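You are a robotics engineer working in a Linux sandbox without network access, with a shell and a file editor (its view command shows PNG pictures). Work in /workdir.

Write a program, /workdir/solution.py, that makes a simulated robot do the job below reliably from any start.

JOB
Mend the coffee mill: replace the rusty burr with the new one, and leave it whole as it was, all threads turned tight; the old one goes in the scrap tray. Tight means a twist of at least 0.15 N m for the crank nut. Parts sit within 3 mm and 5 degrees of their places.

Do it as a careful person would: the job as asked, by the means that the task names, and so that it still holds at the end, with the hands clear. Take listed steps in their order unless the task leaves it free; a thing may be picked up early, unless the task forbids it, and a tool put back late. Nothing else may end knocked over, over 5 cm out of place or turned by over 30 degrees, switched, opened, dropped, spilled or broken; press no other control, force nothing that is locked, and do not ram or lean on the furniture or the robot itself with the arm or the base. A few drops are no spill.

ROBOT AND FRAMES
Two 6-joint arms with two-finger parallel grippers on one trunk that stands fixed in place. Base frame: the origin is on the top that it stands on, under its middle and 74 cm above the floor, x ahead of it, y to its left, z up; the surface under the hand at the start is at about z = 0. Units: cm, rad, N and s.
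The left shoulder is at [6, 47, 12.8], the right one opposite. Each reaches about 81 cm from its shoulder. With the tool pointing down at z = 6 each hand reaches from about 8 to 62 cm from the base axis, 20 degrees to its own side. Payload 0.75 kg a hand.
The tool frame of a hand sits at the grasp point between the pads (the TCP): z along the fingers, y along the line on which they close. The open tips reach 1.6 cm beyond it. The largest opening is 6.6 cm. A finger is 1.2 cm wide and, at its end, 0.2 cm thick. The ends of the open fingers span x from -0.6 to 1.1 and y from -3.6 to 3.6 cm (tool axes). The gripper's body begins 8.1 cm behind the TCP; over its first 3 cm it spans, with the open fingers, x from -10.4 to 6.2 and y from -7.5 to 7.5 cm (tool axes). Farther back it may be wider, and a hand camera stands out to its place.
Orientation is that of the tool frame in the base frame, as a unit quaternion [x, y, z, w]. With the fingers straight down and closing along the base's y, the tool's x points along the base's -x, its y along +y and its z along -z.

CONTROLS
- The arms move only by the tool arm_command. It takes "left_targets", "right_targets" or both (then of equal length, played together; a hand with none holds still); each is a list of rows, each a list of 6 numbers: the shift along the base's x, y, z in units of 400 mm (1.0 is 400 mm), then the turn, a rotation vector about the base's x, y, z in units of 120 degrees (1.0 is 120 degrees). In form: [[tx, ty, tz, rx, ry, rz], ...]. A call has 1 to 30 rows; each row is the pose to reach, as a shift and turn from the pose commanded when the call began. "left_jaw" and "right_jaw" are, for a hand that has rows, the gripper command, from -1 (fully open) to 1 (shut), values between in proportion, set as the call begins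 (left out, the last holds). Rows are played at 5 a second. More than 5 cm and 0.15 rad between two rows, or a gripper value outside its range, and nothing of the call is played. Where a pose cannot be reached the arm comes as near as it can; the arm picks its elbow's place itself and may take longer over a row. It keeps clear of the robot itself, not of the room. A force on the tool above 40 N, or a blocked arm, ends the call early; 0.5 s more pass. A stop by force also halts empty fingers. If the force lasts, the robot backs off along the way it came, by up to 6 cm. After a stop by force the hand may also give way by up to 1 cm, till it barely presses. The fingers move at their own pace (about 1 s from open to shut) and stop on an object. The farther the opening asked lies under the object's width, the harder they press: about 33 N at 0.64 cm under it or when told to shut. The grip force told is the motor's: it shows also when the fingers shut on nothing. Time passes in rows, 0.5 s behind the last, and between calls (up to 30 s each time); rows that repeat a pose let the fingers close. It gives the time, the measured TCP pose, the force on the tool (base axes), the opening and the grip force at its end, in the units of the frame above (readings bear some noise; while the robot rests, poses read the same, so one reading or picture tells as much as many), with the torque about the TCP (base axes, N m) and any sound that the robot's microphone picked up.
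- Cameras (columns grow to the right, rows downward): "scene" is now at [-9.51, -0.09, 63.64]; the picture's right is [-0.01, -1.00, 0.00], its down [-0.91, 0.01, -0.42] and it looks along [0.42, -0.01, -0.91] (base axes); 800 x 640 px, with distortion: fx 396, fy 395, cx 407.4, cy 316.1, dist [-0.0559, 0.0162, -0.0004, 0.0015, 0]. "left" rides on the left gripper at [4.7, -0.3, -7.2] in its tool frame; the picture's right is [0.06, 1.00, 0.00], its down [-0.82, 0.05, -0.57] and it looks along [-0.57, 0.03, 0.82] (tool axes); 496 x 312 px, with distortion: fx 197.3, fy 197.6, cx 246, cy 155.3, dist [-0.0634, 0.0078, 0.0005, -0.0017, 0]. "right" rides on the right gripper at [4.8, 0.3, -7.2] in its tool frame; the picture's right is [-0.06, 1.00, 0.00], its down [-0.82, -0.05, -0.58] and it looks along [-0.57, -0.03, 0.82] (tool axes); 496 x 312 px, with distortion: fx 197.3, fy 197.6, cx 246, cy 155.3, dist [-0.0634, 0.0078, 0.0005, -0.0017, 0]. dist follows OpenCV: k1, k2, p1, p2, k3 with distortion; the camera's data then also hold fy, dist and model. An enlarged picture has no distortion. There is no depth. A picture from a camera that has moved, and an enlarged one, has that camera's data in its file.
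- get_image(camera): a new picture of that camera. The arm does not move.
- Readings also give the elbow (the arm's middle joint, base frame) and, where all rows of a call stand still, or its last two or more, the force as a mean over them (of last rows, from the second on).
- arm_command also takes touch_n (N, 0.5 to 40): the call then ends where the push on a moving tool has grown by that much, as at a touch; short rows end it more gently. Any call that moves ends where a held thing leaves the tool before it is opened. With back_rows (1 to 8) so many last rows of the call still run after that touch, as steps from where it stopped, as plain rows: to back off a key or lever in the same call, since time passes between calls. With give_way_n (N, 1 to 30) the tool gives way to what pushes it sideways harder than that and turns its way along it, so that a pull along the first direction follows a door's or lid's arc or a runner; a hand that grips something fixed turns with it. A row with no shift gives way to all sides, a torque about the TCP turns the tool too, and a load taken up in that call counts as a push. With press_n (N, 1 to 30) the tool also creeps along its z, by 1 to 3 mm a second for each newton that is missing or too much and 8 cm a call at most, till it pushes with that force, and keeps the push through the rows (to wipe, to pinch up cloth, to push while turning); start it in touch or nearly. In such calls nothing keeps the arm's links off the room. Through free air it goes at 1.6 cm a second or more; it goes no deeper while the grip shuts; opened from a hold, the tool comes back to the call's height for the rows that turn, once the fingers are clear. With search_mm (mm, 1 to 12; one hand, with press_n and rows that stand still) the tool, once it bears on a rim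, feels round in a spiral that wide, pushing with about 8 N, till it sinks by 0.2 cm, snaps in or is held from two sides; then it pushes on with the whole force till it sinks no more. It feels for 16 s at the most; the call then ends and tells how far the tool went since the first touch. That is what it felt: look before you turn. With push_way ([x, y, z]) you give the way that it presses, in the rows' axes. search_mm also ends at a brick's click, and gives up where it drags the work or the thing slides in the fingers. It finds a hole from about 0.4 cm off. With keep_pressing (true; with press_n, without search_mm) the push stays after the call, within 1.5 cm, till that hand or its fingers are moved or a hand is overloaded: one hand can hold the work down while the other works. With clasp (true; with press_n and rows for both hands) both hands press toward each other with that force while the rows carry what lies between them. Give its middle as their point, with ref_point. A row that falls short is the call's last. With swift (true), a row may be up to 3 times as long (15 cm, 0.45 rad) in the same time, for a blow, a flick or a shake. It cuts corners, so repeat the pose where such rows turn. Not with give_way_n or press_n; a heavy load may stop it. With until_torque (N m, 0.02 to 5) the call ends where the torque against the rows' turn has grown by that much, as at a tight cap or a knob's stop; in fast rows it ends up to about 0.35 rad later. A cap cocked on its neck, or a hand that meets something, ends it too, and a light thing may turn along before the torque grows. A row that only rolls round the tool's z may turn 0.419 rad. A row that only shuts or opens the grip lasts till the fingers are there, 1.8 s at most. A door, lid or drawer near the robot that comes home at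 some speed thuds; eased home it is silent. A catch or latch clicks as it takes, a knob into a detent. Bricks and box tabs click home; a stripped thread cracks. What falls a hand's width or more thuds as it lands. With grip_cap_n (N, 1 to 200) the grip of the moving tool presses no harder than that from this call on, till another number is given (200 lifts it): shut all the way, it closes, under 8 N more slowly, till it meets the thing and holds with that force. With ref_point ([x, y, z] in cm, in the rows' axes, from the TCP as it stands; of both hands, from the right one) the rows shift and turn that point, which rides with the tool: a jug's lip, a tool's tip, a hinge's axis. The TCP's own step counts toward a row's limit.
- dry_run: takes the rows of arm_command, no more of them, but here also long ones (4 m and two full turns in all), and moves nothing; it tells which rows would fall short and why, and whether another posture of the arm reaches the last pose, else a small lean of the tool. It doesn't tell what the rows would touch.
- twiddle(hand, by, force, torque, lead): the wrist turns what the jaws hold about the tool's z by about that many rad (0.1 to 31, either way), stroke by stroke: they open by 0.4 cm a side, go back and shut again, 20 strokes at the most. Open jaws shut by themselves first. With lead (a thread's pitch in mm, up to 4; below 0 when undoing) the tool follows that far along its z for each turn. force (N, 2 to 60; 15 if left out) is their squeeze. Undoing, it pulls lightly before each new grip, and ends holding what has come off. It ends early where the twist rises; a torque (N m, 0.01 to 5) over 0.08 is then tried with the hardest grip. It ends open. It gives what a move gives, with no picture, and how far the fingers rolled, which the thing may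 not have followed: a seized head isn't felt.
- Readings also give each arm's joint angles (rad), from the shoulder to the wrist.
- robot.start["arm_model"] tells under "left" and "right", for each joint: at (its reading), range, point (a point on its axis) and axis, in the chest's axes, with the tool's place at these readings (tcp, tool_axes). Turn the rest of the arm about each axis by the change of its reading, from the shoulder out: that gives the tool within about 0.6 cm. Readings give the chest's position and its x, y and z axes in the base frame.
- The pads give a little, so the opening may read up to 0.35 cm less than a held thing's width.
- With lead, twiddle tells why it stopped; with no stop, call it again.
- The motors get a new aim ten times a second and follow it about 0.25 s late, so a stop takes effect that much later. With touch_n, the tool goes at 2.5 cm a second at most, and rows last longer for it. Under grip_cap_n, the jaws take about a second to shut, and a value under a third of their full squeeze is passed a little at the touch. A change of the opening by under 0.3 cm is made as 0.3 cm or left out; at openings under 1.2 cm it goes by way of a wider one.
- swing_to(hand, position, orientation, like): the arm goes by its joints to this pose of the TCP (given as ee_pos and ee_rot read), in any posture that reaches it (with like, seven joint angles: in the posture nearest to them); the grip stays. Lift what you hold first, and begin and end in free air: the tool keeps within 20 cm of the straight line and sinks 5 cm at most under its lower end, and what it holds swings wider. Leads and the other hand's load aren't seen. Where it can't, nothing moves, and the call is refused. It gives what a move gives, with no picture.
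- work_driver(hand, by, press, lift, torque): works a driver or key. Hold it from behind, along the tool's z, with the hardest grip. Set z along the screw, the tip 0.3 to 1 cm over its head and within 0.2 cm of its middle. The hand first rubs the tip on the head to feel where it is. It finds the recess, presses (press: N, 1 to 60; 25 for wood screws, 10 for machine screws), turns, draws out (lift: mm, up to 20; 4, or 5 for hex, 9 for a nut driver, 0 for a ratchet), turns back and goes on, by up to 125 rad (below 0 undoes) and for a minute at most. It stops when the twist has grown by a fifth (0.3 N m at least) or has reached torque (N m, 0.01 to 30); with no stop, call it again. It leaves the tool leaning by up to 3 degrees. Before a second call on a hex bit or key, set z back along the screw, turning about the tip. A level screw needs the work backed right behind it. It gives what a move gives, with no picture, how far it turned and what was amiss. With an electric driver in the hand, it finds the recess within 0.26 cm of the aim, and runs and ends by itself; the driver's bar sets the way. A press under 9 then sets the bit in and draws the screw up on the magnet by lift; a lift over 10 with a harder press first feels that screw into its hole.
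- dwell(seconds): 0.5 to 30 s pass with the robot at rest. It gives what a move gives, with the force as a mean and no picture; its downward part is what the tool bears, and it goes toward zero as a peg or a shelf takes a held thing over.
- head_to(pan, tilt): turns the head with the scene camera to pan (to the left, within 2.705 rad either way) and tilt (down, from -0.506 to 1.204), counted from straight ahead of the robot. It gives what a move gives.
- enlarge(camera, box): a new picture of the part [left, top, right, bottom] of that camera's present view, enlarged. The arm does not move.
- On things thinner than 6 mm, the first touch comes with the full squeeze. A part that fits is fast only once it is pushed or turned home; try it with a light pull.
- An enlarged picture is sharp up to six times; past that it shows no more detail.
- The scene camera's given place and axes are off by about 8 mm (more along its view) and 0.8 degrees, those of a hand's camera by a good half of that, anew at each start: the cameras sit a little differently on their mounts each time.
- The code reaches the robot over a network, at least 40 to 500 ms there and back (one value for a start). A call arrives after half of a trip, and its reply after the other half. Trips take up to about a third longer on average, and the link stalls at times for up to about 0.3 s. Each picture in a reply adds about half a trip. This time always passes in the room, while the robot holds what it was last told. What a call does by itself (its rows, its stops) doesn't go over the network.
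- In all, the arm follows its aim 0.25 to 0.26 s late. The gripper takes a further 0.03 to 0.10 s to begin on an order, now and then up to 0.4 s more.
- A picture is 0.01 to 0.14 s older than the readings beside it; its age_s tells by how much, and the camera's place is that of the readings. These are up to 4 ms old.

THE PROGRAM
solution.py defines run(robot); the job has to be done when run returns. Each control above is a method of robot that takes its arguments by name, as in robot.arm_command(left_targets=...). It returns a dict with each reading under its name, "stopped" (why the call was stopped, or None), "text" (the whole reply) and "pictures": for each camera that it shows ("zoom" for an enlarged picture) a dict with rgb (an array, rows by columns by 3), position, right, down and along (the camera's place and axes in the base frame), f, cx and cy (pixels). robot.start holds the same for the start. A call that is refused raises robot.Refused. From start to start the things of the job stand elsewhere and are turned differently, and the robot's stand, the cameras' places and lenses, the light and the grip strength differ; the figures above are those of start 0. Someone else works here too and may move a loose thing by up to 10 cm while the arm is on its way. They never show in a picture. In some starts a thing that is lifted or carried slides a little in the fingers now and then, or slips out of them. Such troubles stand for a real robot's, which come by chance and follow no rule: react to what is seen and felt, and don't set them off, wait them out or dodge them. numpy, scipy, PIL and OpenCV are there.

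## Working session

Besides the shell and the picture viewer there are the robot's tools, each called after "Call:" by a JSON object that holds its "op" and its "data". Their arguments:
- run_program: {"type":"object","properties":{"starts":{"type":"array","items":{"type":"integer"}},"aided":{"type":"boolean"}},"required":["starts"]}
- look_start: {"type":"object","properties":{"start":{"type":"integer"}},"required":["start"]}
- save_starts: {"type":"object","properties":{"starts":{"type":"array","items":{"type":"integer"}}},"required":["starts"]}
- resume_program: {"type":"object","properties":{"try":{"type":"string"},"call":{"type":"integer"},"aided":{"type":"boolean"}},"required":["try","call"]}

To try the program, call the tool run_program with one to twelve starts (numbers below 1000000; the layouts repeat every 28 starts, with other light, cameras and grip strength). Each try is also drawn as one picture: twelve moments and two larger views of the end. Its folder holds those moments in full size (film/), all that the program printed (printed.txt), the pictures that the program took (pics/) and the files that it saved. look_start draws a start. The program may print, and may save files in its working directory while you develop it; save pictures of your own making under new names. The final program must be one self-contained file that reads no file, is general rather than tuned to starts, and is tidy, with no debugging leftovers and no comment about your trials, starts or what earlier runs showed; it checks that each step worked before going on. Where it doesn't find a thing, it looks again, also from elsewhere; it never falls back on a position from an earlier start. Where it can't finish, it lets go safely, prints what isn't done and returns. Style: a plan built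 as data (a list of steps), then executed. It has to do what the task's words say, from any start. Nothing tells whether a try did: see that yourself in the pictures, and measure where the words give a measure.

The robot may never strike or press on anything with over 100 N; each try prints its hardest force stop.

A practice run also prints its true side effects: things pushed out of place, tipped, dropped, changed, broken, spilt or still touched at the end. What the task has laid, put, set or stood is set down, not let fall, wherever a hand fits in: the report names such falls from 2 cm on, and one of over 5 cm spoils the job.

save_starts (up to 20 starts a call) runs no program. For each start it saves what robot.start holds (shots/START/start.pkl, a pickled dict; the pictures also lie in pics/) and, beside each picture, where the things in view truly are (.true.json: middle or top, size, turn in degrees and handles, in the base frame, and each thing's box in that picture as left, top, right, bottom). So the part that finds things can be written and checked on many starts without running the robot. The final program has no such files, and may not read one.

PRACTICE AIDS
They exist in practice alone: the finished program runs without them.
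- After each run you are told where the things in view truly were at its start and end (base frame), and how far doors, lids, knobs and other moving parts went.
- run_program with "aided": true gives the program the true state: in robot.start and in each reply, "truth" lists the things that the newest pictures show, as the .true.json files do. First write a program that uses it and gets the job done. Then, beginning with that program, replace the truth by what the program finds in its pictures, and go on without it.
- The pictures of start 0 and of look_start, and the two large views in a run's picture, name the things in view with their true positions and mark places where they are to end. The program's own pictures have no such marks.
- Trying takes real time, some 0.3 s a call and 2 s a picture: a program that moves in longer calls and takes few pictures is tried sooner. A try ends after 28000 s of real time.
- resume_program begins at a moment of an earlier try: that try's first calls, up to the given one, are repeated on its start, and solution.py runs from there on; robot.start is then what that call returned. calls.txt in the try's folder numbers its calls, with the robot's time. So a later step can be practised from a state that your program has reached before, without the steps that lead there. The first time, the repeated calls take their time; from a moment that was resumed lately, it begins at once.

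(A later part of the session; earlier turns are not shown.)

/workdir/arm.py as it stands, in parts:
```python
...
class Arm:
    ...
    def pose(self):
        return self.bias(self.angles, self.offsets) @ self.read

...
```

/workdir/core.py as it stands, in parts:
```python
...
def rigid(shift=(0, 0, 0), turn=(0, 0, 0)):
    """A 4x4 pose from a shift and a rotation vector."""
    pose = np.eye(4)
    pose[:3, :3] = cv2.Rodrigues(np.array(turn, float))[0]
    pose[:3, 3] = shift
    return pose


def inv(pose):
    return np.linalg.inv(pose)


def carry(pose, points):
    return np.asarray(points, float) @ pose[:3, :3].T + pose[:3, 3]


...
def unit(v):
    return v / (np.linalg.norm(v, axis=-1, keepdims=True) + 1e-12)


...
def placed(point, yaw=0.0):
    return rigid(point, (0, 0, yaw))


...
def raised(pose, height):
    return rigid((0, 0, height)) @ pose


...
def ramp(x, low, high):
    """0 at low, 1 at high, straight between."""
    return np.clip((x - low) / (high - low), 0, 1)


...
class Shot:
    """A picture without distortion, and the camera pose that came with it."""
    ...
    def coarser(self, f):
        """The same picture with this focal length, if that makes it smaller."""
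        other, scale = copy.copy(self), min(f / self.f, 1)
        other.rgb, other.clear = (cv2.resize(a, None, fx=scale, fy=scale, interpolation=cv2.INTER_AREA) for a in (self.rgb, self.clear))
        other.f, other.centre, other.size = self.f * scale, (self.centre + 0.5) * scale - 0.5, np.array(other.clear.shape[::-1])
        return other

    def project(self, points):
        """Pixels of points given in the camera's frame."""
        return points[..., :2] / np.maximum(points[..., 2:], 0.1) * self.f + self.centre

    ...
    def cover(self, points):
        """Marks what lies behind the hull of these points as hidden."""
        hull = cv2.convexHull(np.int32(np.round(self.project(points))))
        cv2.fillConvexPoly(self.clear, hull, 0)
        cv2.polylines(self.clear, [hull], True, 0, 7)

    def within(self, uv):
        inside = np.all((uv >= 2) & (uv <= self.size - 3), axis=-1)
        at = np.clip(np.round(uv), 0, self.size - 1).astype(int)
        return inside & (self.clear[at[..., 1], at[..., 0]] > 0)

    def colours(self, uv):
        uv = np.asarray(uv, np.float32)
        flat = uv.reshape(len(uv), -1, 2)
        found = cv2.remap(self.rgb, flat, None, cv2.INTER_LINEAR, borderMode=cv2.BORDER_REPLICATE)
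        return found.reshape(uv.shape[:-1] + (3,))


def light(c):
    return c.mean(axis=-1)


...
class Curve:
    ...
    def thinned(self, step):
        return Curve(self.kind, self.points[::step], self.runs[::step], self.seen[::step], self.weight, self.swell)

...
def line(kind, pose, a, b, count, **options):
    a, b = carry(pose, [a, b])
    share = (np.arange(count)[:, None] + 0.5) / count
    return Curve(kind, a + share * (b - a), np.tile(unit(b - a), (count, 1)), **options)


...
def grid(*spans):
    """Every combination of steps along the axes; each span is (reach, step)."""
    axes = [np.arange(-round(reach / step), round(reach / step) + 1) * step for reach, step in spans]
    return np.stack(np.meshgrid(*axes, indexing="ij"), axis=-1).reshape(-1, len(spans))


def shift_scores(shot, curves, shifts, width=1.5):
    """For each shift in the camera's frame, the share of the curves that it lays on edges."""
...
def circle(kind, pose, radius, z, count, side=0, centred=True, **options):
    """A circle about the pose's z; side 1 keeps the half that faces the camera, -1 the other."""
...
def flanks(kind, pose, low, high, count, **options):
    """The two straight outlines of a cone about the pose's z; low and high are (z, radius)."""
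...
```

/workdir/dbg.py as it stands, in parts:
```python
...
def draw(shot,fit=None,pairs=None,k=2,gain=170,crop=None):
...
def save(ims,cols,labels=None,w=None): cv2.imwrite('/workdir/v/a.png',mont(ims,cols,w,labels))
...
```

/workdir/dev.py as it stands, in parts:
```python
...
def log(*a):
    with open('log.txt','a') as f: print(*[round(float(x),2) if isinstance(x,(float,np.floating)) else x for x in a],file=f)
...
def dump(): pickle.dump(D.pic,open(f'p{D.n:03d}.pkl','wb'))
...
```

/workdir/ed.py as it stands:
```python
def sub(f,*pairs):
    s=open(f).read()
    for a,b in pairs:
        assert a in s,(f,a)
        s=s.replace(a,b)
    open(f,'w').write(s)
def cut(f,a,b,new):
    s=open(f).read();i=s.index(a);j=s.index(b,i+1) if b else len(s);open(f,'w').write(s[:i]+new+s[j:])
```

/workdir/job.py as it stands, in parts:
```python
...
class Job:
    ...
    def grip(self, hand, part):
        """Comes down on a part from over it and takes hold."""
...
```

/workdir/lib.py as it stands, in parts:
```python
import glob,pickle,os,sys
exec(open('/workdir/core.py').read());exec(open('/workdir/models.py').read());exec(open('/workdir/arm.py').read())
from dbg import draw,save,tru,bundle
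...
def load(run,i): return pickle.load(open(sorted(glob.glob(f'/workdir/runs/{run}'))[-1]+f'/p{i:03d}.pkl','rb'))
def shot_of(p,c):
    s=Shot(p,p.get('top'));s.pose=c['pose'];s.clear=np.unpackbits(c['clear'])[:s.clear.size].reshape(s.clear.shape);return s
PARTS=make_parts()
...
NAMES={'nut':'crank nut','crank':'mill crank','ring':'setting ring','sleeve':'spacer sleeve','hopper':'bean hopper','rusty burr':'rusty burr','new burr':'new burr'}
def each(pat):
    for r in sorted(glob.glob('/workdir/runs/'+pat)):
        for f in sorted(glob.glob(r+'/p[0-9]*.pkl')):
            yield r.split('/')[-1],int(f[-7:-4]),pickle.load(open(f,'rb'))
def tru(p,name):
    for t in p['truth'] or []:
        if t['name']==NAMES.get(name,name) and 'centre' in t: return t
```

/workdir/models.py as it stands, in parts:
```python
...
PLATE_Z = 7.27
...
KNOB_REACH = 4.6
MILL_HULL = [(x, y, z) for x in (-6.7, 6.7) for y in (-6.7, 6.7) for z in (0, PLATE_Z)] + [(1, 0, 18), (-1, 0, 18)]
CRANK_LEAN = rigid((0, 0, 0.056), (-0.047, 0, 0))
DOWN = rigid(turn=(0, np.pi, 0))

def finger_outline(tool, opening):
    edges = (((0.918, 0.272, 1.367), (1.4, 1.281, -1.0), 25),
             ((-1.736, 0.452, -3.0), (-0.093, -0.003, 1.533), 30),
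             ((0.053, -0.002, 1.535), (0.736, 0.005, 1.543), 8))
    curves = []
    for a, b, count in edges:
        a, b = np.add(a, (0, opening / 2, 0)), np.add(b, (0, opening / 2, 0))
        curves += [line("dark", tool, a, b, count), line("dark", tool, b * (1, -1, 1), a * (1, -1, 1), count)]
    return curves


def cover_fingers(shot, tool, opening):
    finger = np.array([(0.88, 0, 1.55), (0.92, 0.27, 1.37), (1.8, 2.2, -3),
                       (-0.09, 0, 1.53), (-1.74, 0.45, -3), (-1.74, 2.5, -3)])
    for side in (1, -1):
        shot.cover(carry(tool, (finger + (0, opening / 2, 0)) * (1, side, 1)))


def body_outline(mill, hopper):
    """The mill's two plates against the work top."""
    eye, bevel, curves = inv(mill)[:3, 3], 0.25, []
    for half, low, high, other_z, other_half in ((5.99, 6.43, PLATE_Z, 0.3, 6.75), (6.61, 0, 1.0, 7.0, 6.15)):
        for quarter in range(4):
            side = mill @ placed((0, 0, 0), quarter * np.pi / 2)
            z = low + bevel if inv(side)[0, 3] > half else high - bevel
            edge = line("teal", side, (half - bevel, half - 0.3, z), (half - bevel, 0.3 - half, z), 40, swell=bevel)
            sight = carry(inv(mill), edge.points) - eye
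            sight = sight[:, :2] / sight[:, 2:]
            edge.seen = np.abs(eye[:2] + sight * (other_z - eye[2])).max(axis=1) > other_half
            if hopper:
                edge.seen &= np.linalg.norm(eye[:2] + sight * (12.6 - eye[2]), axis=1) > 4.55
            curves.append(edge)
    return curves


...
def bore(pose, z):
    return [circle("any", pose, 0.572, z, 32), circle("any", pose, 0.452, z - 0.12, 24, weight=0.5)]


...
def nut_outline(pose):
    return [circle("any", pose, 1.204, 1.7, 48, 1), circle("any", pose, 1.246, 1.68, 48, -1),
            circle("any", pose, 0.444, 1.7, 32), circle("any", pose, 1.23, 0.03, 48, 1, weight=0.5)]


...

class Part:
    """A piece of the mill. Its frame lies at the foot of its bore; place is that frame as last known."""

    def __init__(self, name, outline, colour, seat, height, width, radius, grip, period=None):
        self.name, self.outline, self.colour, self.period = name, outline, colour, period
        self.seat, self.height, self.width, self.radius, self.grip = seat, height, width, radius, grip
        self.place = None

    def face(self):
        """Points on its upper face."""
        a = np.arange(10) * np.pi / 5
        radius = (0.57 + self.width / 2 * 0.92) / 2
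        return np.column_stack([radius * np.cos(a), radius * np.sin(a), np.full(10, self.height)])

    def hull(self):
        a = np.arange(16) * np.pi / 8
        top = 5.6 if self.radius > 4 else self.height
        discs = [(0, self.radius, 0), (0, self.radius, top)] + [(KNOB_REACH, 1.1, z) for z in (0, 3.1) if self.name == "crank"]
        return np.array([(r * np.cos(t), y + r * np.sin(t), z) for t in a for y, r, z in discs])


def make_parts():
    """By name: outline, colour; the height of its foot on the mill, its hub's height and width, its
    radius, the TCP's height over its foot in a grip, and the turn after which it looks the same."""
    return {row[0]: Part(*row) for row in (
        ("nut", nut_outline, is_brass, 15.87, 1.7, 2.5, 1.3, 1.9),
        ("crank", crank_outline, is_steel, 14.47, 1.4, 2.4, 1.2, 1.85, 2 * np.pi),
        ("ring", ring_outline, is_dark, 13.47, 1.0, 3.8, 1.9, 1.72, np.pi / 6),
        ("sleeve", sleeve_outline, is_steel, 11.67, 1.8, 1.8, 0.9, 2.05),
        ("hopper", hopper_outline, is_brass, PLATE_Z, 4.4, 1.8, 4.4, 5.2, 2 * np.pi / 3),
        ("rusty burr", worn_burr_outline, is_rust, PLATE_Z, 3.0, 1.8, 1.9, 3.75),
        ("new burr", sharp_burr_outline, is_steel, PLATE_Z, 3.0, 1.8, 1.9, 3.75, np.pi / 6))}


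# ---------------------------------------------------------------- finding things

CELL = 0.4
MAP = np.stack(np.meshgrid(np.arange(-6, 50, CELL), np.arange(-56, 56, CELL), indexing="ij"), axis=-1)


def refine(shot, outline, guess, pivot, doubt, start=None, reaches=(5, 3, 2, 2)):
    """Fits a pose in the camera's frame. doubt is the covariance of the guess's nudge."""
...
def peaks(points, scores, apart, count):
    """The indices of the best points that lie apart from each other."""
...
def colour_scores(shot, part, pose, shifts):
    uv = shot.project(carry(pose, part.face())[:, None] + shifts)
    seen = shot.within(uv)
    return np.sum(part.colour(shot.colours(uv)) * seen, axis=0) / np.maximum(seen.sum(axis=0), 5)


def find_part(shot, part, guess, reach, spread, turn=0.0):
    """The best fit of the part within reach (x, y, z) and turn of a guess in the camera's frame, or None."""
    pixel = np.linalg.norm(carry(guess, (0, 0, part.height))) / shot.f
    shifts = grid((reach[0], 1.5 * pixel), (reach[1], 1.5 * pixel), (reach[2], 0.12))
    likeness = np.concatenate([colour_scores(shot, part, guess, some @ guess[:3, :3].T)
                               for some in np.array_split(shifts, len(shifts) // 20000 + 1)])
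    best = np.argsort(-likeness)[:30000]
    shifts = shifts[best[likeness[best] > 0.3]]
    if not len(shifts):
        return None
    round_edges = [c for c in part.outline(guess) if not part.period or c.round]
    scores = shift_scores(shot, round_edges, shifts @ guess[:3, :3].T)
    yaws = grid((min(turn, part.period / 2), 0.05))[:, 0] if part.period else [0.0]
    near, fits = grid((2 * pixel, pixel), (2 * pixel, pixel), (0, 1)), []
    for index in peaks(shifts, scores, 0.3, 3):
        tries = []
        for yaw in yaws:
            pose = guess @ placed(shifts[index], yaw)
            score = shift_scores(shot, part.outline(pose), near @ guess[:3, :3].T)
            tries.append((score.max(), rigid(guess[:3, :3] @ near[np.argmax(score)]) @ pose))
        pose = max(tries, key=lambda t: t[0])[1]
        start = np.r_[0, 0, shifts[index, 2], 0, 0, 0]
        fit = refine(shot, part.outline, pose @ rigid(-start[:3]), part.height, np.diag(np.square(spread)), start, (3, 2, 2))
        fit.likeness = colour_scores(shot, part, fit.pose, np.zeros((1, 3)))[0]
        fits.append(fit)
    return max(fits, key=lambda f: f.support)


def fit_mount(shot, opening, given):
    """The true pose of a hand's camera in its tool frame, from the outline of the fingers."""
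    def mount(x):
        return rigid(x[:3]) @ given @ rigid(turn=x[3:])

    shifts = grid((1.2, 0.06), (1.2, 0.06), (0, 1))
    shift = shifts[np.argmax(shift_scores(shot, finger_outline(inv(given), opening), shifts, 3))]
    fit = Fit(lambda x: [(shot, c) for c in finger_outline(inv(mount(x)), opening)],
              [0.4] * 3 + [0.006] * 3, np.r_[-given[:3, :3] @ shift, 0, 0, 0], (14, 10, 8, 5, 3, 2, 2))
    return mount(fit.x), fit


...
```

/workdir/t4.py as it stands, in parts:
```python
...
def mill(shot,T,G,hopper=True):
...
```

```bash
cd /workdir && mkdir -p old2 && cp core.py models.py arm.py job.py dev.py old2/ && python - <<'E'
from ed import *
sub('models.py',
('''MILL_HULL = [(x, y, z) for x in (-6.7, 6.7) for y in (-6.7, 6.7) for z in (0, PLATE_Z)] + [(1, 0, 18), (-1, 0, 18)]
''','''MILL_BOX = [(x, y, z) for x in (-6.7, 6.7) for y in (-6.7, 6.7) for z in (0, PLATE_Z)]
SPINDLE = [(x, y, 18) for x in (-1, 1) for y in (-1, 1)]
'''),
('''circle("any", pose, 0.444, 1.7, 32), circle("any", pose, 1.23, 0.03, 48, 1, weight=0.5)]''','''circle("any", pose, 0.444, 1.7, 32), circle("any", pose, 1.26, 0.42, 48, 1, weight=0.5)]'''),
('''def body_outline(mill, hopper):''','''def hand_points(opening):
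    """Points on the fingers and on the underside of the gripper's body, in the tool frame."""
    levels = ((1.6, 0.6, 0.2), (0, 1.0, 0.9), (-1.5, 1.4, 1.6), (-3, 1.8, 2.5), (-5.5, 2.0, 3.5))
    fingers = [(x * wide, side * (opening / 2 + y * thick), z)
               for z, wide, thick in levels for x in (-1, 0, 1) for y in (0, 1) for side in (-1, 1)]
    return np.vstack([fingers, grid((8.3, 2.075), (7.5, 1.875), (0, 1)) + (-2.1, 0, -8.1)])


def body_outline(mill, hopper):'''))
cut('models.py','class Part:','# ---------------------------------------------------------------- finding things','''class Part:
    """A piece of the mill, with its frame at the foot of its bore.

    outline, colour: how it looks when it stands. seat: the height of its foot on the mill.
    height, width: of its hub. grip: the TCP's height over its foot in a grip.
    period: the turn after which it looks the same, if it is not round. profile: its (z, radius) corners.
    falls: the other ways it can lie, each with its turns about x and y in degrees, and the point
    (y, z) and the width at which it is then gripped.
    """

    def __init__(self, name, outline, colour, seat, height, width, grip, period, profile, falls):
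        self.name, self.outline, self.colour, self.period, self.falls = name, outline, colour, period, falls
        self.seat, self.height, self.width, self.grip = seat, height, width, grip
        self.crank = name == "crank"
        self.bodies = [(0, profile)] + [(KNOB_REACH, KNOB)] * self.crank
        self.hull = np.vstack([solid(y, corners) for y, corners in self.bodies])
        self.place = self.fall = self.home_yaw = None
        self.tumbled = False

    def face(self):
        """Points on the upper face of its hub."""
        return solid(0, [(self.height, (0.57 + self.width / 2 * 0.92) / 2)], 10)

    def middle(self):
        """The point of the work top under its middle."""
        return carry(self.place, self.hull.mean(axis=0)) * (1, 1, 0)

    def pieces(self):
        """The convex pieces of its shape."""
        pieces = [solid(y, pair) for y, corners in self.bodies for pair in zip(corners, corners[1:])]
        return pieces + [[(x, y, z) for x, z in CRANK_ARM for y in (0, 5)]] * self.crank

    def shape_outline(self, pose):
        """The edges of its shape that the camera sees, however it lies."""
        curves = [circle("any", pose, 0.5, z, 14) for z in (0, self.bodies[0][1][-1][0]) if z <= self.height]
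        curves += [line("any", pose, (x, 1.2, z), (x, 5, z), 10) for x, z in CRANK_ARM if self.crank]
        for y, corners in self.bodies:
            body = pose @ rigid((0, y, 0))
            curves += [circle("any", body, r, z, 24 if r < 2 else 48) for z, r in corners]
            for low, high in zip(corners, corners[1:]):
                if high[0] > low[0]:
                    curves += flanks("any", body, low, high, 3 if high[0] < low[0] + 0.75 else 8)
        points = carry(inv(pose), np.concatenate([c.points for c in curves]))
        rays = points[:, None] + unit(inv(pose)[:3, 3] - points)[:, None] * np.geomspace(0.15, 7, 14)[:, None]
        clear = np.ones(len(points), bool)
        for y, corners in self.bodies:
            radius = np.interp(rays[..., 2], *np.transpose(corners), 0, 0)
            clear &= np.all(np.hypot(rays[..., 0], rays[..., 1] - y) > radius - 0.03, axis=1)
        for curve, seen in zip(curves, np.split(clear, np.cumsum([len(c.points) for c in curves]))):
            curve.seen = curve.seen & seen
        return curves


def make_parts():
    burr = ([(0, 1.87), (2.0, 1.05), (2.0, 0.9), (3.0, 0.9)], [(108, 0, 0, 2.5, 1.9), (180, 0, 0, 0.3, 3.7)])
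    return {row[0]: Part(*row) for row in (
        ("nut", nut_outline, is_brass, 15.87, 1.7, 2.5, 1.9, None,
         [(0, 0.78), (0.41, 0.78), (0.41, 1.27), (1.7, 1.27)], [(90, 0, 0, 1.05, 2.5), (180, 0, 0, 1.0, 2.5)]),
        ("crank", crank_outline, is_steel, 14.47, 1.4, 2.4, 1.85, 2 * np.pi,
         [(0, 1.19), (1.4, 1.19)], [(0, 90, 4.6, 2.1, 2.2), (0, -90, 4.6, 2.1, 2.2), (20, 180, 0, 0.6, 2.4)]),
        ("ring", ring_outline, is_dark, 13.47, 1.0, 3.8, 1.72, np.pi / 6,
         [(0, 1.8), (1.0, 1.8)], [(90, 0, 0, 0.5, 3.7)]),
        ("sleeve", sleeve_outline, is_steel, 11.67, 1.8, 1.8, 2.05, None,
         [(0, 0.9), (1.8, 0.9)], [(90, 0, 0, 0.9, 1.8)]),
        ("hopper", hopper_outline, is_brass, PLATE_Z, 4.4, 1.8, 5.2, 2 * np.pi / 3,
         [(0, 2.22), (2.7, 2.22), (4.67, 4.37), (5.6, 4.37)], [(68, 0, 0, 4.1, 1.8), (180, 0, 0, 1.0, 4.4)]),
        ("rusty burr", worn_burr_outline, is_rust, PLATE_Z, 3.0, 1.8, 3.75, None, *burr),
        ("new burr", sharp_burr_outline, is_steel, PLATE_Z, 3.0, 1.8, 3.75, np.pi / 6, *burr))}


''')
sub('models.py',
('''CRANK_LEAN =''','''KNOB = [(1.08, 0.7), (1.49, 1.1), (2.7, 1.1), (3.11, 0.69)]
CRANK_ARM = [(x, z) for x in (-0.62, 0.62) for z in (0.2, 0.66)]
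CRANK_LEAN ='''),
('''def finger_outline(''','''def solid(y, corners, count=16):
    """Points on circles (z, radius) about an upright axis at this y."""
    angles = np.arange(count) * 2 * np.pi / count
    return np.array([(r * np.cos(a), y + r * np.sin(a), z) for z, r in corners for a in angles])


def finger_outline('''),
('''def fit_mount(''','''def filling(shot, part, pose):
    """How much more the picture differs from its ground just inside the part's shape than just outside."""
    mask = np.zeros(shot.clear.shape, np.uint8)
    for piece in part.pieces():
        cv2.fillConvexPoly(mask, cv2.convexHull(np.int32(np.round(shot.project(carry(pose, piece))))), 1)
    depth = cv2.distanceTransform(mask, cv2.DIST_L2, 3) - cv2.distanceTransform(1 - mask, cv2.DIST_L2, 3)
    inner, outer, ground = (np.log(shot.rgb[(np.abs(depth - at) < width) & (shot.clear > 0)] + 0.04)
                            for at, width in ((3.5, 2.5), (-3.5, 2.5), (-12, 8)))
    if min(len(inner), len(outer), len(ground)) < 20:
        return 0.0

    def strange(colours):
        change = colours - np.median(ground, axis=0)
        return np.mean(np.maximum(ramp(change.std(axis=1), 0.015, 0.04), ramp(np.abs(change.mean(axis=1) + 0.2), 0.55, 0.8)))

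    return strange(inner) - strange(outer)


def find_fallen(shot, part, point, reach):
    """Fits of the part within reach of a point of the work top, in each way that it can lie; the best first."""
    view = inv(shot.pose)
    distance = np.linalg.norm(carry(view, point))
    shot = shot.coarser(distance / 0.06)
    pixel, fits = distance / shot.f, []
    cells = grid((reach, 2.5 * pixel), (reach, 2.5 * pixel), (0, 1))
    y, corners = part.bodies[-1]
    core = np.array([0, y, np.average([z for z, _ in corners], weights=[r ** 2 for _, r in corners])])
    patch = unit(grid((1, 1), (1, 1), (0, 1))) * 0.6 * max(r for _, r in corners)
    colour = is_brass if part.crank else part.colour
    for fall in (None, *part.falls):
        about_x, about_y = np.radians(fall[:2] if fall else (-2.7 * part.crank, 0))
        rest = rigid(turn=(about_x, 0, 0)) @ rigid(turn=(0, about_y, 0)) @ rigid(-core)
        rest = raised(rest, -carry(rest, part.hull)[:, 2].min())
        uv = shot.project(carry(view, point + carry(rest, core) + patch[:, None] + cells))
        likeness = np.mean(colour(shot.colours(uv)) * shot.within(uv), axis=0)
        best = np.argsort(-likeness)[:4000]
        shifts = cells[best[likeness[best] > 0.3]]
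        if not len(shifts):
            continue
        yaws = np.linspace(0, 2 * np.pi, 48 if part.crank else 24 if abs(rest[2, 2]) < 0.99 else 1, endpoint=False)
        scores = np.concatenate([shift_scores(shot, [c.thinned(2) for c in part.shape_outline(view @ placed(point, yaw) @ rest)],
                                              shifts @ view[:3, :3].T, 2) for yaw in yaws])
        tries = np.array([(*shift[:2], np.cos(yaw), np.sin(yaw)) for yaw in yaws for shift in shifts])
        for x, y, cos, sin in tries[peaks(tries, scores, 0.8, 3)]:
            fit = refine(shot, lambda pose: part.shape_outline(pose @ rest), view @ placed(point + (x, y, 0), np.arctan2(sin, cos)),
                         0, np.diag(np.square([0.3, 0.3, 0.2, 0.015, 0.015, 0.12])), None, (4, 3, 3, 2))
            fit.pose, fit.fall = fit.pose @ rest, fall
            fit.score = fit.share + 0.5 * filling(shot, part, fit.pose)
            fits.append(fit)
    return sorted(fits, key=lambda fit: -fit.score)


def fit_mount('''))
E
sed -i 's/max(part.radius,3\*(part.name==.crank.),1.4)/max(np.abs(part.hull[:,0]).max(),3*part.crank,1.4)/' lib.py
cat > t27.py <<'E'
from lib import *
import time
# any-pose finder on lying (027) and upright (023/026) hand pictures
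mode=sys.argv[1];res={};bad=[]
def judge(tag,name,t,F,s):
    if not F: print(tag,name,'NONE');return
    tl=lambda f:np.degrees(np.arccos((s.pose@f.pose)[2,2]))
    def ok(f):
        d=abs(tl(f)-t['tilt'])
        if name in('ring','sleeve'): d=min(d,abs(180-tl(f)-t['tilt']))
        P=s.pose@f.pose;H=carry(P,PARTS[name].hull);c=(H.min(0)+H.max(0))/2
        return d<15 and np.linalg.norm(c[:2]-t['centre'][:2])<2.5
    good=[f for f in F if ok(f)];wr=[f for f in F if not ok(f)]
    g=good[0].score if good else 0;w=wr[0].score if wr else 0
    res.setdefault((name,t['tilt']>15),[]).append((g,g-w))
    if g-w<0.05: print(tag,name,f"t{t['tilt']} good {g:.2f} wrong {w:.2f} fall {wr and wr[0].fall}");bad.append((tag,name,s,F[0]))
if mode in('lying','tiles'):
  for r,i,p in each('027_*'):
    if p['tag'].startswith('lying') and not p['calls']:
        name=p['tag'][6:-2];t=tru(p,name)
        if not t: continue
        s=Shot(p,p.get('top'));c=np.array(t['centre'])*(1,1,0);reach=4.5
        if p['tag'][-1]=='s':
            if (s.f<1500)!=(mode=='tiles'): continue
            if s.f<1500: reach=17
        else:
            if mode=='tiles': continue
            h=p['hand'];s.pose=s.pose@inv(h['given'])@h['mount'];cover_fingers(s,inv(h['mount']),h['opening'])
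        if mode=='tiles':
            for u in p['truth']:
                if 'centre' in u and u is not t and (u['name'] in NAMES.values() or u['name']=='coffee mill'):
                    rr={'coffee mill':7,'bean hopper':4.6,'mill crank':3.6}.get(u['name'],2)
                    s.cover(carry(inv(s.pose),solid(0,[(u['foot_top_z'][0],rr),(min(u['foot_top_z'][1],8) if rr==7 else u['foot_top_z'][1],rr)])+(*u['centre'][:2],0)))
        t0=time.time();judge(f'{r}/{i}',name,t,find_fallen(s,PARTS[name],c,reach),s);dt=time.time()-t0
else:
  cnt={}
  for r,i,p in each(sys.argv[2]):
    for c in p['calls'][:1]:
        if c['kind']=='part' and p['tag'][-1]!='s' and (c['pose']@c['guess'])[2,3]<3 and c['args'][0][0]==3:
            name=c['part'];t=tru(p,name)
            if not t or cnt.setdefault((r,name),0)>0: continue
            cnt[r,name]+=1
            s=shot_of(p,c);t0=time.time();judge(f'{r}/{i}',name,t,find_fallen(s,PARTS[name],(c['pose']@c['guess'])[:3,3]*(1,1,0),4.5),s);dt=time.time()-t0
for k,v in sorted(res.items()): v=np.array(v);print(k,len(v),'score',v[:,0].min().round(2),np.median(v[:,0]).round(2),'lead',v[:,1].min().round(2),np.median(v[:,1]).round(2))
print('dt',dt)
pickle.dump(bad,open(f'/tmp/bad_{mode}.pkl','wb'))
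E
(python t27.py lying > /tmp/a.txt 2>&1 ; python t27.py tiles >> /tmp/a.txt 2>&1) & python t27.py up '02[36]_*' ; wait; cat /tmp/a.txt
```

```text
023_start1/8 new burr t0 good 0.35 wrong 0.43 fall (108, 0, 0, 2.5, 1.9)
023_start11/52 rusty burr t0 good 0.60 wrong 0.58 fall (108, 0, 0, 2.5, 1.9)
023_start3/69 hopper t0 good 0.00 wrong 0.29 fall (68, 0, 0, 4.1, 1.8)
023_start4/86 crank t3 good 0.56 wrong 0.57 fall (20, 180, 0, 0.6, 2.4)
023_start6/51 rusty burr t0 good 0.69 wrong 0.68 fall (108, 0, 0, 2.5, 1.9)
023_start8/50 rusty burr t0 good 0.66 wrong 0.65 fall (108, 0, 0, 2.5, 1.9)
023_start9/95 crank t3 good 0.38 wrong 0.36 fall (20, 180, 0, 0.6, 2.4)
('crank', False) 14 score 0.38 1.12 lead -0.01 0.63
('hopper', False) 14 score 0.0 1.23 lead -0.29 0.68
('new burr', False) 16 score 0.35 0.73 lead -0.08 0.27
('nut', False) 13 score 1.25 1.29 lead 0.33 0.36
('ring', False) 13 score 0.8 0.92 lead 0.21 0.32
('ring', True) 1 score 0.89 0.89 lead 0.46 0.46
('rusty burr', False) 7 score 0.6 0.77 lead 0.01 0.11
('sleeve', False) 14 score 1.1 1.21 lead 0.43 0.49
dt 0.4489314556121826
027_start2/57 ring t0 good 0.40 wrong 0.39 fall None
027_start2/59 ring t0 good 0.45 wrong 0.58 fall (90, 0, 0, 0.5, 3.7)
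027_start6/109 new burr t112 good 0.33 wrong 0.32 fall None
('crank', True) 12 score 0.92 1.01 lead 0.24 0.43
('hopper', True) 3 score 0.6 0.69 lead 0.26 0.27
('new burr', True) 3 score 0.33 0.64 lead 0.0 0.21
('nut', True) 12 score 1.09 1.25 lead 0.14 0.44
('ring', False) 3 score 0.4 0.4 lead -0.13 0.01
('ring', True) 9 score 0.61 0.99 lead 0.05 0.41
('rusty burr', True) 3 score 1.11 1.15 lead 0.4 0.41
('sleeve', True) 6 score 0.74 1.04 lead 0.24 0.47
dt 0.20837068557739258
Traceback (most recent call last):
  File "/workdir/t27.py", line 34, in <module>
    t0=time.time();judge(f'{r}/{i}',name,t,find_fallen(s,PARTS[name],c,reach),s);dt=time.time()-t0
                                           ~~~~~~~~~~~^^^^^^^^^^^^^^^^^^^^^^^
  File "<string>", line 293, in find_fallen
  File "<string>", line 143, in colours
cv2.error: OpenCV(4.12.0) /io/opencv/modules/imgproc/src/imgwarp.cpp:1713: error: (-215:Assertion failed) dst.cols < SHRT_MAX && dst.rows < SHRT_MAX && src.cols < SHRT_MAX && src.rows < SHRT_MAX in function 'remap'
```

```bash
cd /workdir && grep -n "def colours" -A6 core.py && python - <<'E'
from ed import *
sub('core.py',('''        uv = np.asarray(uv, np.float32)
        flat = uv.reshape(len(uv), -1, 2)
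        found = cv2.remap(self.rgb, flat, None, cv2.INTER_LINEAR, borderMode=cv2.BORDER_REPLICATE)
        return found.reshape(uv.shape[:-1] + (3,))''','''        count = uv.size // 2
        rows = np.resize(np.float32(uv), (count // 512 + 1, 512, 2))
        found = cv2.remap(self.rgb, rows, None, cv2.INTER_LINEAR, borderMode=cv2.BORDER_REPLICATE)
        return found.reshape(-1, 3)[:count].reshape(uv.shape[:-1] + (3,))'''))
E
python t27.py tiles; cat > t28.py <<'E'
from lib import *
ims=[];lab=[]
for m in ('up','lying'):
  for tag,name,s,f in pickle.load(open(f'/tmp/bad_{m}.pkl','rb')):
    s=f.pairs[0][0];mid=carry(f.pose,PARTS[name].hull.mean(0));Rr=6*s.f/mid[2]
    ims.append(cv2.resize(draw(s,f,k=3,crop=(*s.project(mid),Rr)),(300,300),interpolation=cv2.INTER_AREA));lab.append(tag[2:]+name[:5])
save(ims,5,lab)
E
cat dbg.py | head -40
```

```text
140:    def colours(self, uv):
141-        uv = np.asarray(uv, np.float32)
142-        flat = uv.reshape(len(uv), -1, 2)
143-        found = cv2.remap(self.rgb, flat, None, cv2.INTER_LINEAR, borderMode=cv2.BORDER_REPLICATE)
144-        return found.reshape(uv.shape[:-1] + (3,))
145-
146-
027_start6/108 new burr t112 good 0.00 wrong 0.38 fall (108, 0, 0, 2.5, 1.9)
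027_start7/43 crank t90 good 0.00 wrong 0.37 fall None
('crank', True) 4 score 0.0 0.94 lead -0.37 0.25
('hopper', True) 1 score 0.9 0.9 lead 0.49 0.49
('new burr', True) 1 score 0.0 0.0 lead -0.38 -0.38
('nut', True) 4 score 1.09 1.21 lead 0.12 0.37
('ring', False) 1 score 0.58 0.58 lead 0.07 0.07
('ring', True) 3 score 0.76 0.97 lead 0.27 0.31
('rusty burr', True) 3 score 1.17 1.17 lead 0.06 0.07
('sleeve', True) 2 score 1.17 1.19 lead 0.39 0.45
dt 0.4739539623260498
import cv2,numpy as np,pickle
from mont import mont
from scipy.spatial.transform import Rotation
np.set_printoptions(precision=2,suppress=True,linewidth=170)
def draw(shot,fit=None,pairs=None,k=2,gain=170,crop=None):
    im=np.clip(shot.rgb*shot.top*(gain/shot.top[1]),0,255).astype(np.uint8)[...,::-1]
    im=cv2.resize(im,None,fx=k,fy=k,interpolation=cv2.INTER_CUBIC)
    i=0
    allp=[]
    for s,c in (fit.pairs if fit else pairs or []):
        n=len(c.points)
        if s is shot:
            uv=c.pixels(s)[0]
            for j in range(n):
                if not c.seen[j] or not np.all(np.abs(uv[j])<5000): continue
                col=(255,0,255) if fit is None else ((0,255,0) if fit.hits[i+j]>0.4 else (0,0,255))
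                cv2.circle(im,tuple(np.int32(((uv[j]+.5)*k-.5)*8)),8,col,-1,cv2.LINE_AA,3)
                allp.append(uv[j])
        i+=n
    if crop:
        c=np.mean(allp,axis=0) if not hasattr(crop,'__len__') else np.array(crop[:2]); r=crop if not hasattr(crop,'__len__') else crop[2]
        im=cv2.getRectSubPix(im,(int(2*r*k),int(2*r*k)),(float(round(c[0]*k)),float(round(c[1]*k))))
    return im
def tool(read,h):
    T=np.eye(4);T[:3,:3]=Rotation.from_quat(read[h+'_ee_rot']).as_matrix();T[:3,3]=read[h+'_ee_pos'];return T
def save(ims,cols,labels=None,w=None): cv2.imwrite('/workdir/v/a.png',mont(ims,cols,w,labels))
def bundle(items,mdl,G,free,SP,X,its=4,reach0=(8,5,3,2),gs=0.3,verbose=True):
    """items: list; mdl(item,x,G)->pairs ; G dict of geometry"""
    from core import Fit
    G=dict(G);n=len(SP);m=len(free);SP=np.array(SP,float)
    for it in range(its):
        F=[Fit(lambda x:mdl(S,x,G),SP,x0,reaches=reach0 if it<2 else (3,2)) for S,x0 in zip(items,X)]
        X=[f.x for f in F];H=np.eye(m)/gs**2;b=np.zeros(m);g=np.array([G[k] for k in free])
        for S,f in zip(items,F):
            nrm=np.concatenate([c.pixels(s)[1] for s,c in f.pairs]);tr=np.concatenate([np.full(len(c.points),c.weight) for s,c in f.pairs])
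            def r(z): return np.sum((np.concatenate([c.pixels(s)[0] for s,c in mdl(S,z[:n],{**G,**dict(zip(free,z[n:]))})])-f.target)*nrm,1)
            z=np.r_[f.x,g];r0=r(z);J=np.column_stack([(r(z+1e-4*e)-r0)/1e-4 for e in np.eye(n+m)])
            w=tr*f.worth/(1+(r0/(2 if it<2 else .8))**2)**2/.5
            A=J.T@(w[:,None]*J);c=-J.T@(w*r0);A[:n,:n]+=np.diag(SP**-2.);c[:n]-=f.x/SP**2
            K=A[n:,:n]@np.linalg.inv(A[:n,:n]);H+=A[n:,n:]-K@A[:n,n:];b+=c[n:]-K@c[:n]
```

```bash
cd /workdir && python t28.py
```

```text
(no output)
```

View /workdir/v/a.png

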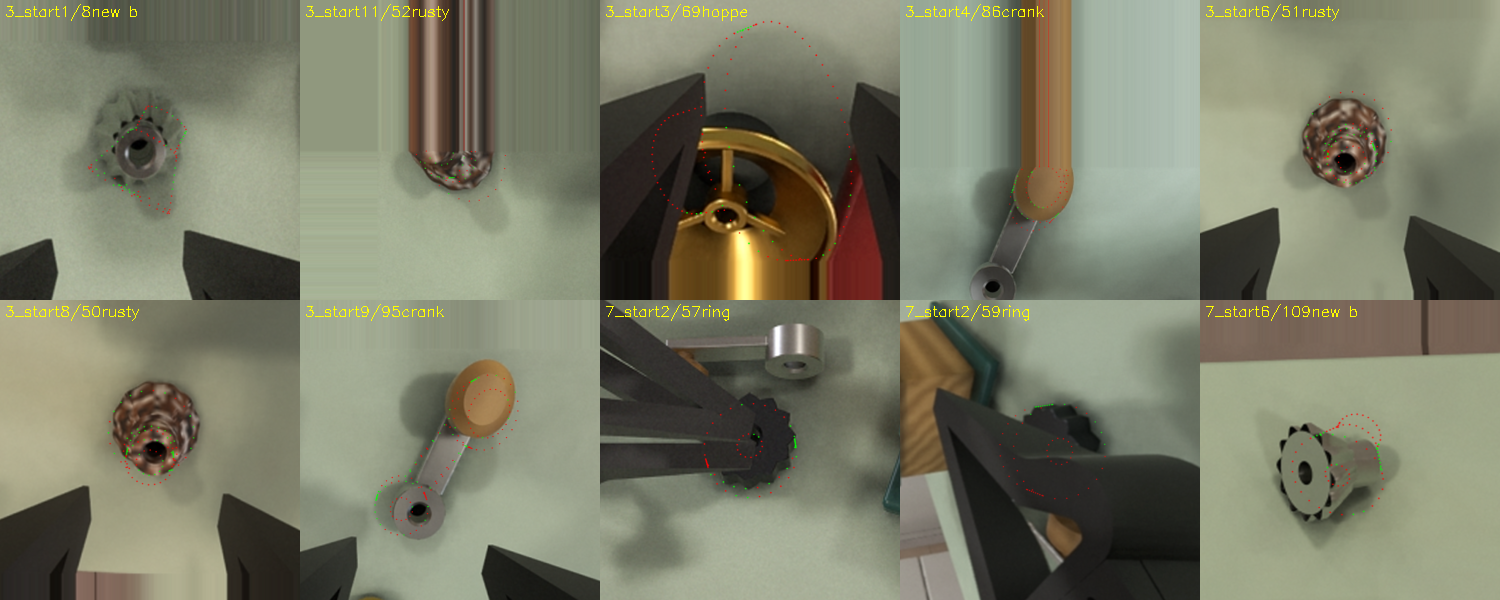

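```bash
cd /workdir && python - <<'E'
from ed import *
cut('models.py','def find_fallen(','def fit_mount(','''def find_fallen(shot, part, point, reach, fall):
    """Fits of the part, fallen that way within reach of a point of the work top."""
    view = inv(shot.pose)
    pixel = np.linalg.norm(carry(view, point)) / shot.f
    cells = grid((reach, 2.5 * pixel), (reach, 2.5 * pixel), (0, 1))
    y, corners = part.bodies[-1]
    core = np.array([0, y, np.average([z for z, _ in corners], weights=[r ** 2 for _, r in corners])])
    rest = rigid(turn=(np.radians(fall[0]), 0, 0)) @ rigid(turn=(0, np.radians(fall[1]), 0)) @ rigid(-core)
    rest = raised(rest, -carry(rest, part.hull)[:, 2].min())
    patch = unit(grid((1, 1), (1, 1), (0, 1))) * 0.6 * max(r for _, r in corners)
    uv = shot.project(carry(view, point + carry(rest, core) + patch[:, None] + cells))
    colours = shot.colours(uv)
    likeness = (is_brass if part.crank else part.colour)(colours) + 0.5 * ramp(light(colours).std(axis=0), 0.02, 0.08)
    likeness = np.mean(likeness * shot.within(uv), axis=0)
    best = np.argsort(-likeness)[:6000]
    shifts, fits = cells[best[likeness[best] > 0.3]], []
    if not len(shifts):
        return fits
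    yaws = np.linspace(0, 2 * np.pi, 48 if part.crank else 1 if fall[0] == 180 else 24, endpoint=False)
    outlines = [[curve.thinned(2) for curve in part.shape_outline(view @ placed(point, yaw) @ rest)] for yaw in yaws]
    scores = np.concatenate([shift_scores(shot, curves, shifts @ view[:3, :3].T, 2) for curves in outlines])
    tries = np.array([(*shift[:2], np.cos(yaw), np.sin(yaw)) for yaw in yaws for shift in shifts])
    for x, y, cos, sin in tries[peaks(tries, scores, 0.8, 5)]:
        fit = refine(shot, lambda pose: part.shape_outline(pose @ rest), view @ placed(point + (x, y, 0), np.arctan2(sin, cos)),
                     0, np.diag(np.square([0.3, 0.3, 0.2, 0.015, 0.015, 0.12])), None, (4, 3, 3, 2))
        fit.pose, fit.fall = fit.pose @ rest, fall
        fits.append(fit)
    return fits


def find_loose(shot, part, point, reach):
    """Fits of a loose part within reach of a point of the work top, the best first."""
    view = inv(shot.pose)
    coarse = shot.coarser(np.linalg.norm(carry(view, point)) / 0.06)
    fits = [find_part(shot, part, view @ placed(point), (reach, reach, 0), [0.3, 0.3, 0.25, 0.01, 0.01, 0.1], np.pi)]
    for fall in part.falls * part.tumbled:
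        fits += find_fallen(coarse, part, np.asarray(point, float), reach, fall)
    fits = [fit for fit in fits if fit and fit.support > 15]
    for fit in fits:
        fit.score = fit.share + 0.5 * filling(coarse, part, fit.pose)
    return sorted(fits, key=lambda fit: -fit.score)


''')
sub('models.py',('''        fit.likeness = colour_scores(shot, part, fit.pose, np.zeros((1, 3)))[0]
''','''        fit.fall = None
'''),
('''    burr = ([(0, 1.87), (2.0, 1.05), (2.0, 0.9), (3.0, 0.9)], [(108, 0, 0, 2.5, 1.9), (180, 0, 0, 0.3, 3.7)])
''','''    hub, falls = [(2.0, 1.05), (2.0, 0.9), (3.0, 0.9)], [(112, 0, 0, 2.5, 1.9), (180, 0, 0, 0.3, 3.7)]
'''),('3.75, None, *burr)','3.75, None, [(0, 1.87), *hub], falls)'),('np.pi / 6, *burr)','np.pi / 6, [(0, 1.58), (0, 1.87), *hub], falls)'))
sub('t27.py',('find_fallen(','find_loose('),('mode=sys.argv[1]','for P_ in PARTS.values(): P_.tumbled=True\nmode=sys.argv[1]'),("append((g,g-w))","append((g,g-w,w))"),("np.median(v[:,1]).round(2))","np.median(v[:,1]).round(2),'wrongmax',v[:,2].max().round(2))"))
sub('t28.py',("('up','lying')","('up','lying','tiles')"))
E
(python t27.py lying > /tmp/a.txt 2>&1 ; python t27.py tiles >> /tmp/a.txt 2>&1) & python t27.py up '02[36]_*' ; wait; cat /tmp/a.txt; python t28.py
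```

```text
023_start11/52 rusty burr t0 good 0.36 wrong 0.54 fall (112, 0, 0, 2.5, 1.9)
023_start3/69 hopper t0 good 0.00 wrong 0.31 fall (68, 0, 0, 4.1, 1.8)
('crank', False) 14 score 0.91 1.01 lead 0.24 0.34 wrongmax 0.8
('hopper', False) 14 score 0.0 1.16 lead -0.31 0.59 wrongmax 0.61
('new burr', False) 16 score 0.65 0.82 lead 0.13 0.35 wrongmax 0.73
('nut', False) 13 score 1.2 1.25 lead 0.24 0.33 wrongmax 1.0
('ring', False) 13 score 1.17 1.19 lead 0.5 0.64 wrongmax 0.68
('ring', True) 1 score 1.15 1.15 lead 0.59 0.59 wrongmax 0.56
('rusty burr', False) 7 score 0.36 1.15 lead -0.17 0.49 wrongmax 0.72
('sleeve', False) 14 score 1.17 1.25 lead 0.49 0.54 wrongmax 0.82
dt 1.691452980041504
027_start2/57 ring t0 good 0.00 wrong 0.39 fall (90, 0, 0, 0.5, 3.7)
027_start2/58 ring t0 good 0.00 wrong 0.33 fall None
027_start2/59 ring t0 good 0.00 wrong 0.32 fall None
027_start6/69 ring t180 good 0.30 wrong 0.51 fall (90, 0, 0, 0.5, 3.7)
('crank', True) 12 score 0.92 1.01 lead 0.24 0.45 wrongmax 0.88
('hopper', True) 3 score 0.6 0.69 lead 0.26 0.28 wrongmax 0.41
('new burr', True) 3 score 0.62 0.82 lead 0.23 0.4 wrongmax 0.42
('nut', True) 12 score 1.09 1.25 lead 0.25 0.48 wrongmax 0.88
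('ring', False) 3 score 0.0 0.0 lead -0.39 -0.33 wrongmax 0.39
('ring', True) 9 score 0.3 1.17 lead -0.21 0.56 wrongmax 0.72
('rusty burr', True) 3 score 1.11 1.15 lead 0.36 0.43 wrongmax 0.79
('sleeve', True) 6 score 0.74 1.04 lead 0.28 0.48 wrongmax 0.69
dt 0.6540319919586182
027_start2/56 ring t0 good 0.00 wrong 0.58 fall (90, 0, 0, 0.5, 3.7)
027_start6/68 ring t180 good 0.00 wrong 0.94 fall (90, 0, 0, 0.5, 3.7)
027_start6/108 new burr t112 good 0.00 wrong 0.42 fall (112, 0, 0, 2.5, 1.9)
027_start7/67 ring t180 good 0.00 wrong 0.70 fall (90, 0, 0, 0.5, 3.7)
('crank', True) 4 score 0.9 0.99 lead 0.38 0.42 wrongmax 0.66
('hopper', True) 1 score 0.9 0.9 lead 0.49 0.49 wrongmax 0.41
('new burr', True) 1 score 0.0 0.0 lead -0.42 -0.42 wrongmax 0.42
('nut', True) 4 score 1.09 1.21 lead 0.17 0.38 wrongmax 0.92
('ring', False) 1 score 0.0 0.0 lead -0.58 -0.58 wrongmax 0.58
('ring', True) 3 score 0.0 0.0 lead -0.94 -0.7 wrongmax 0.94
('rusty burr', True) 3 score 1.17 1.17 lead 0.16 0.16 wrongmax 1.01
('sleeve', True) 2 score 1.17 1.19 lead 0.47 0.63 wrongmax 0.7
dt 1.4194629192352295
```

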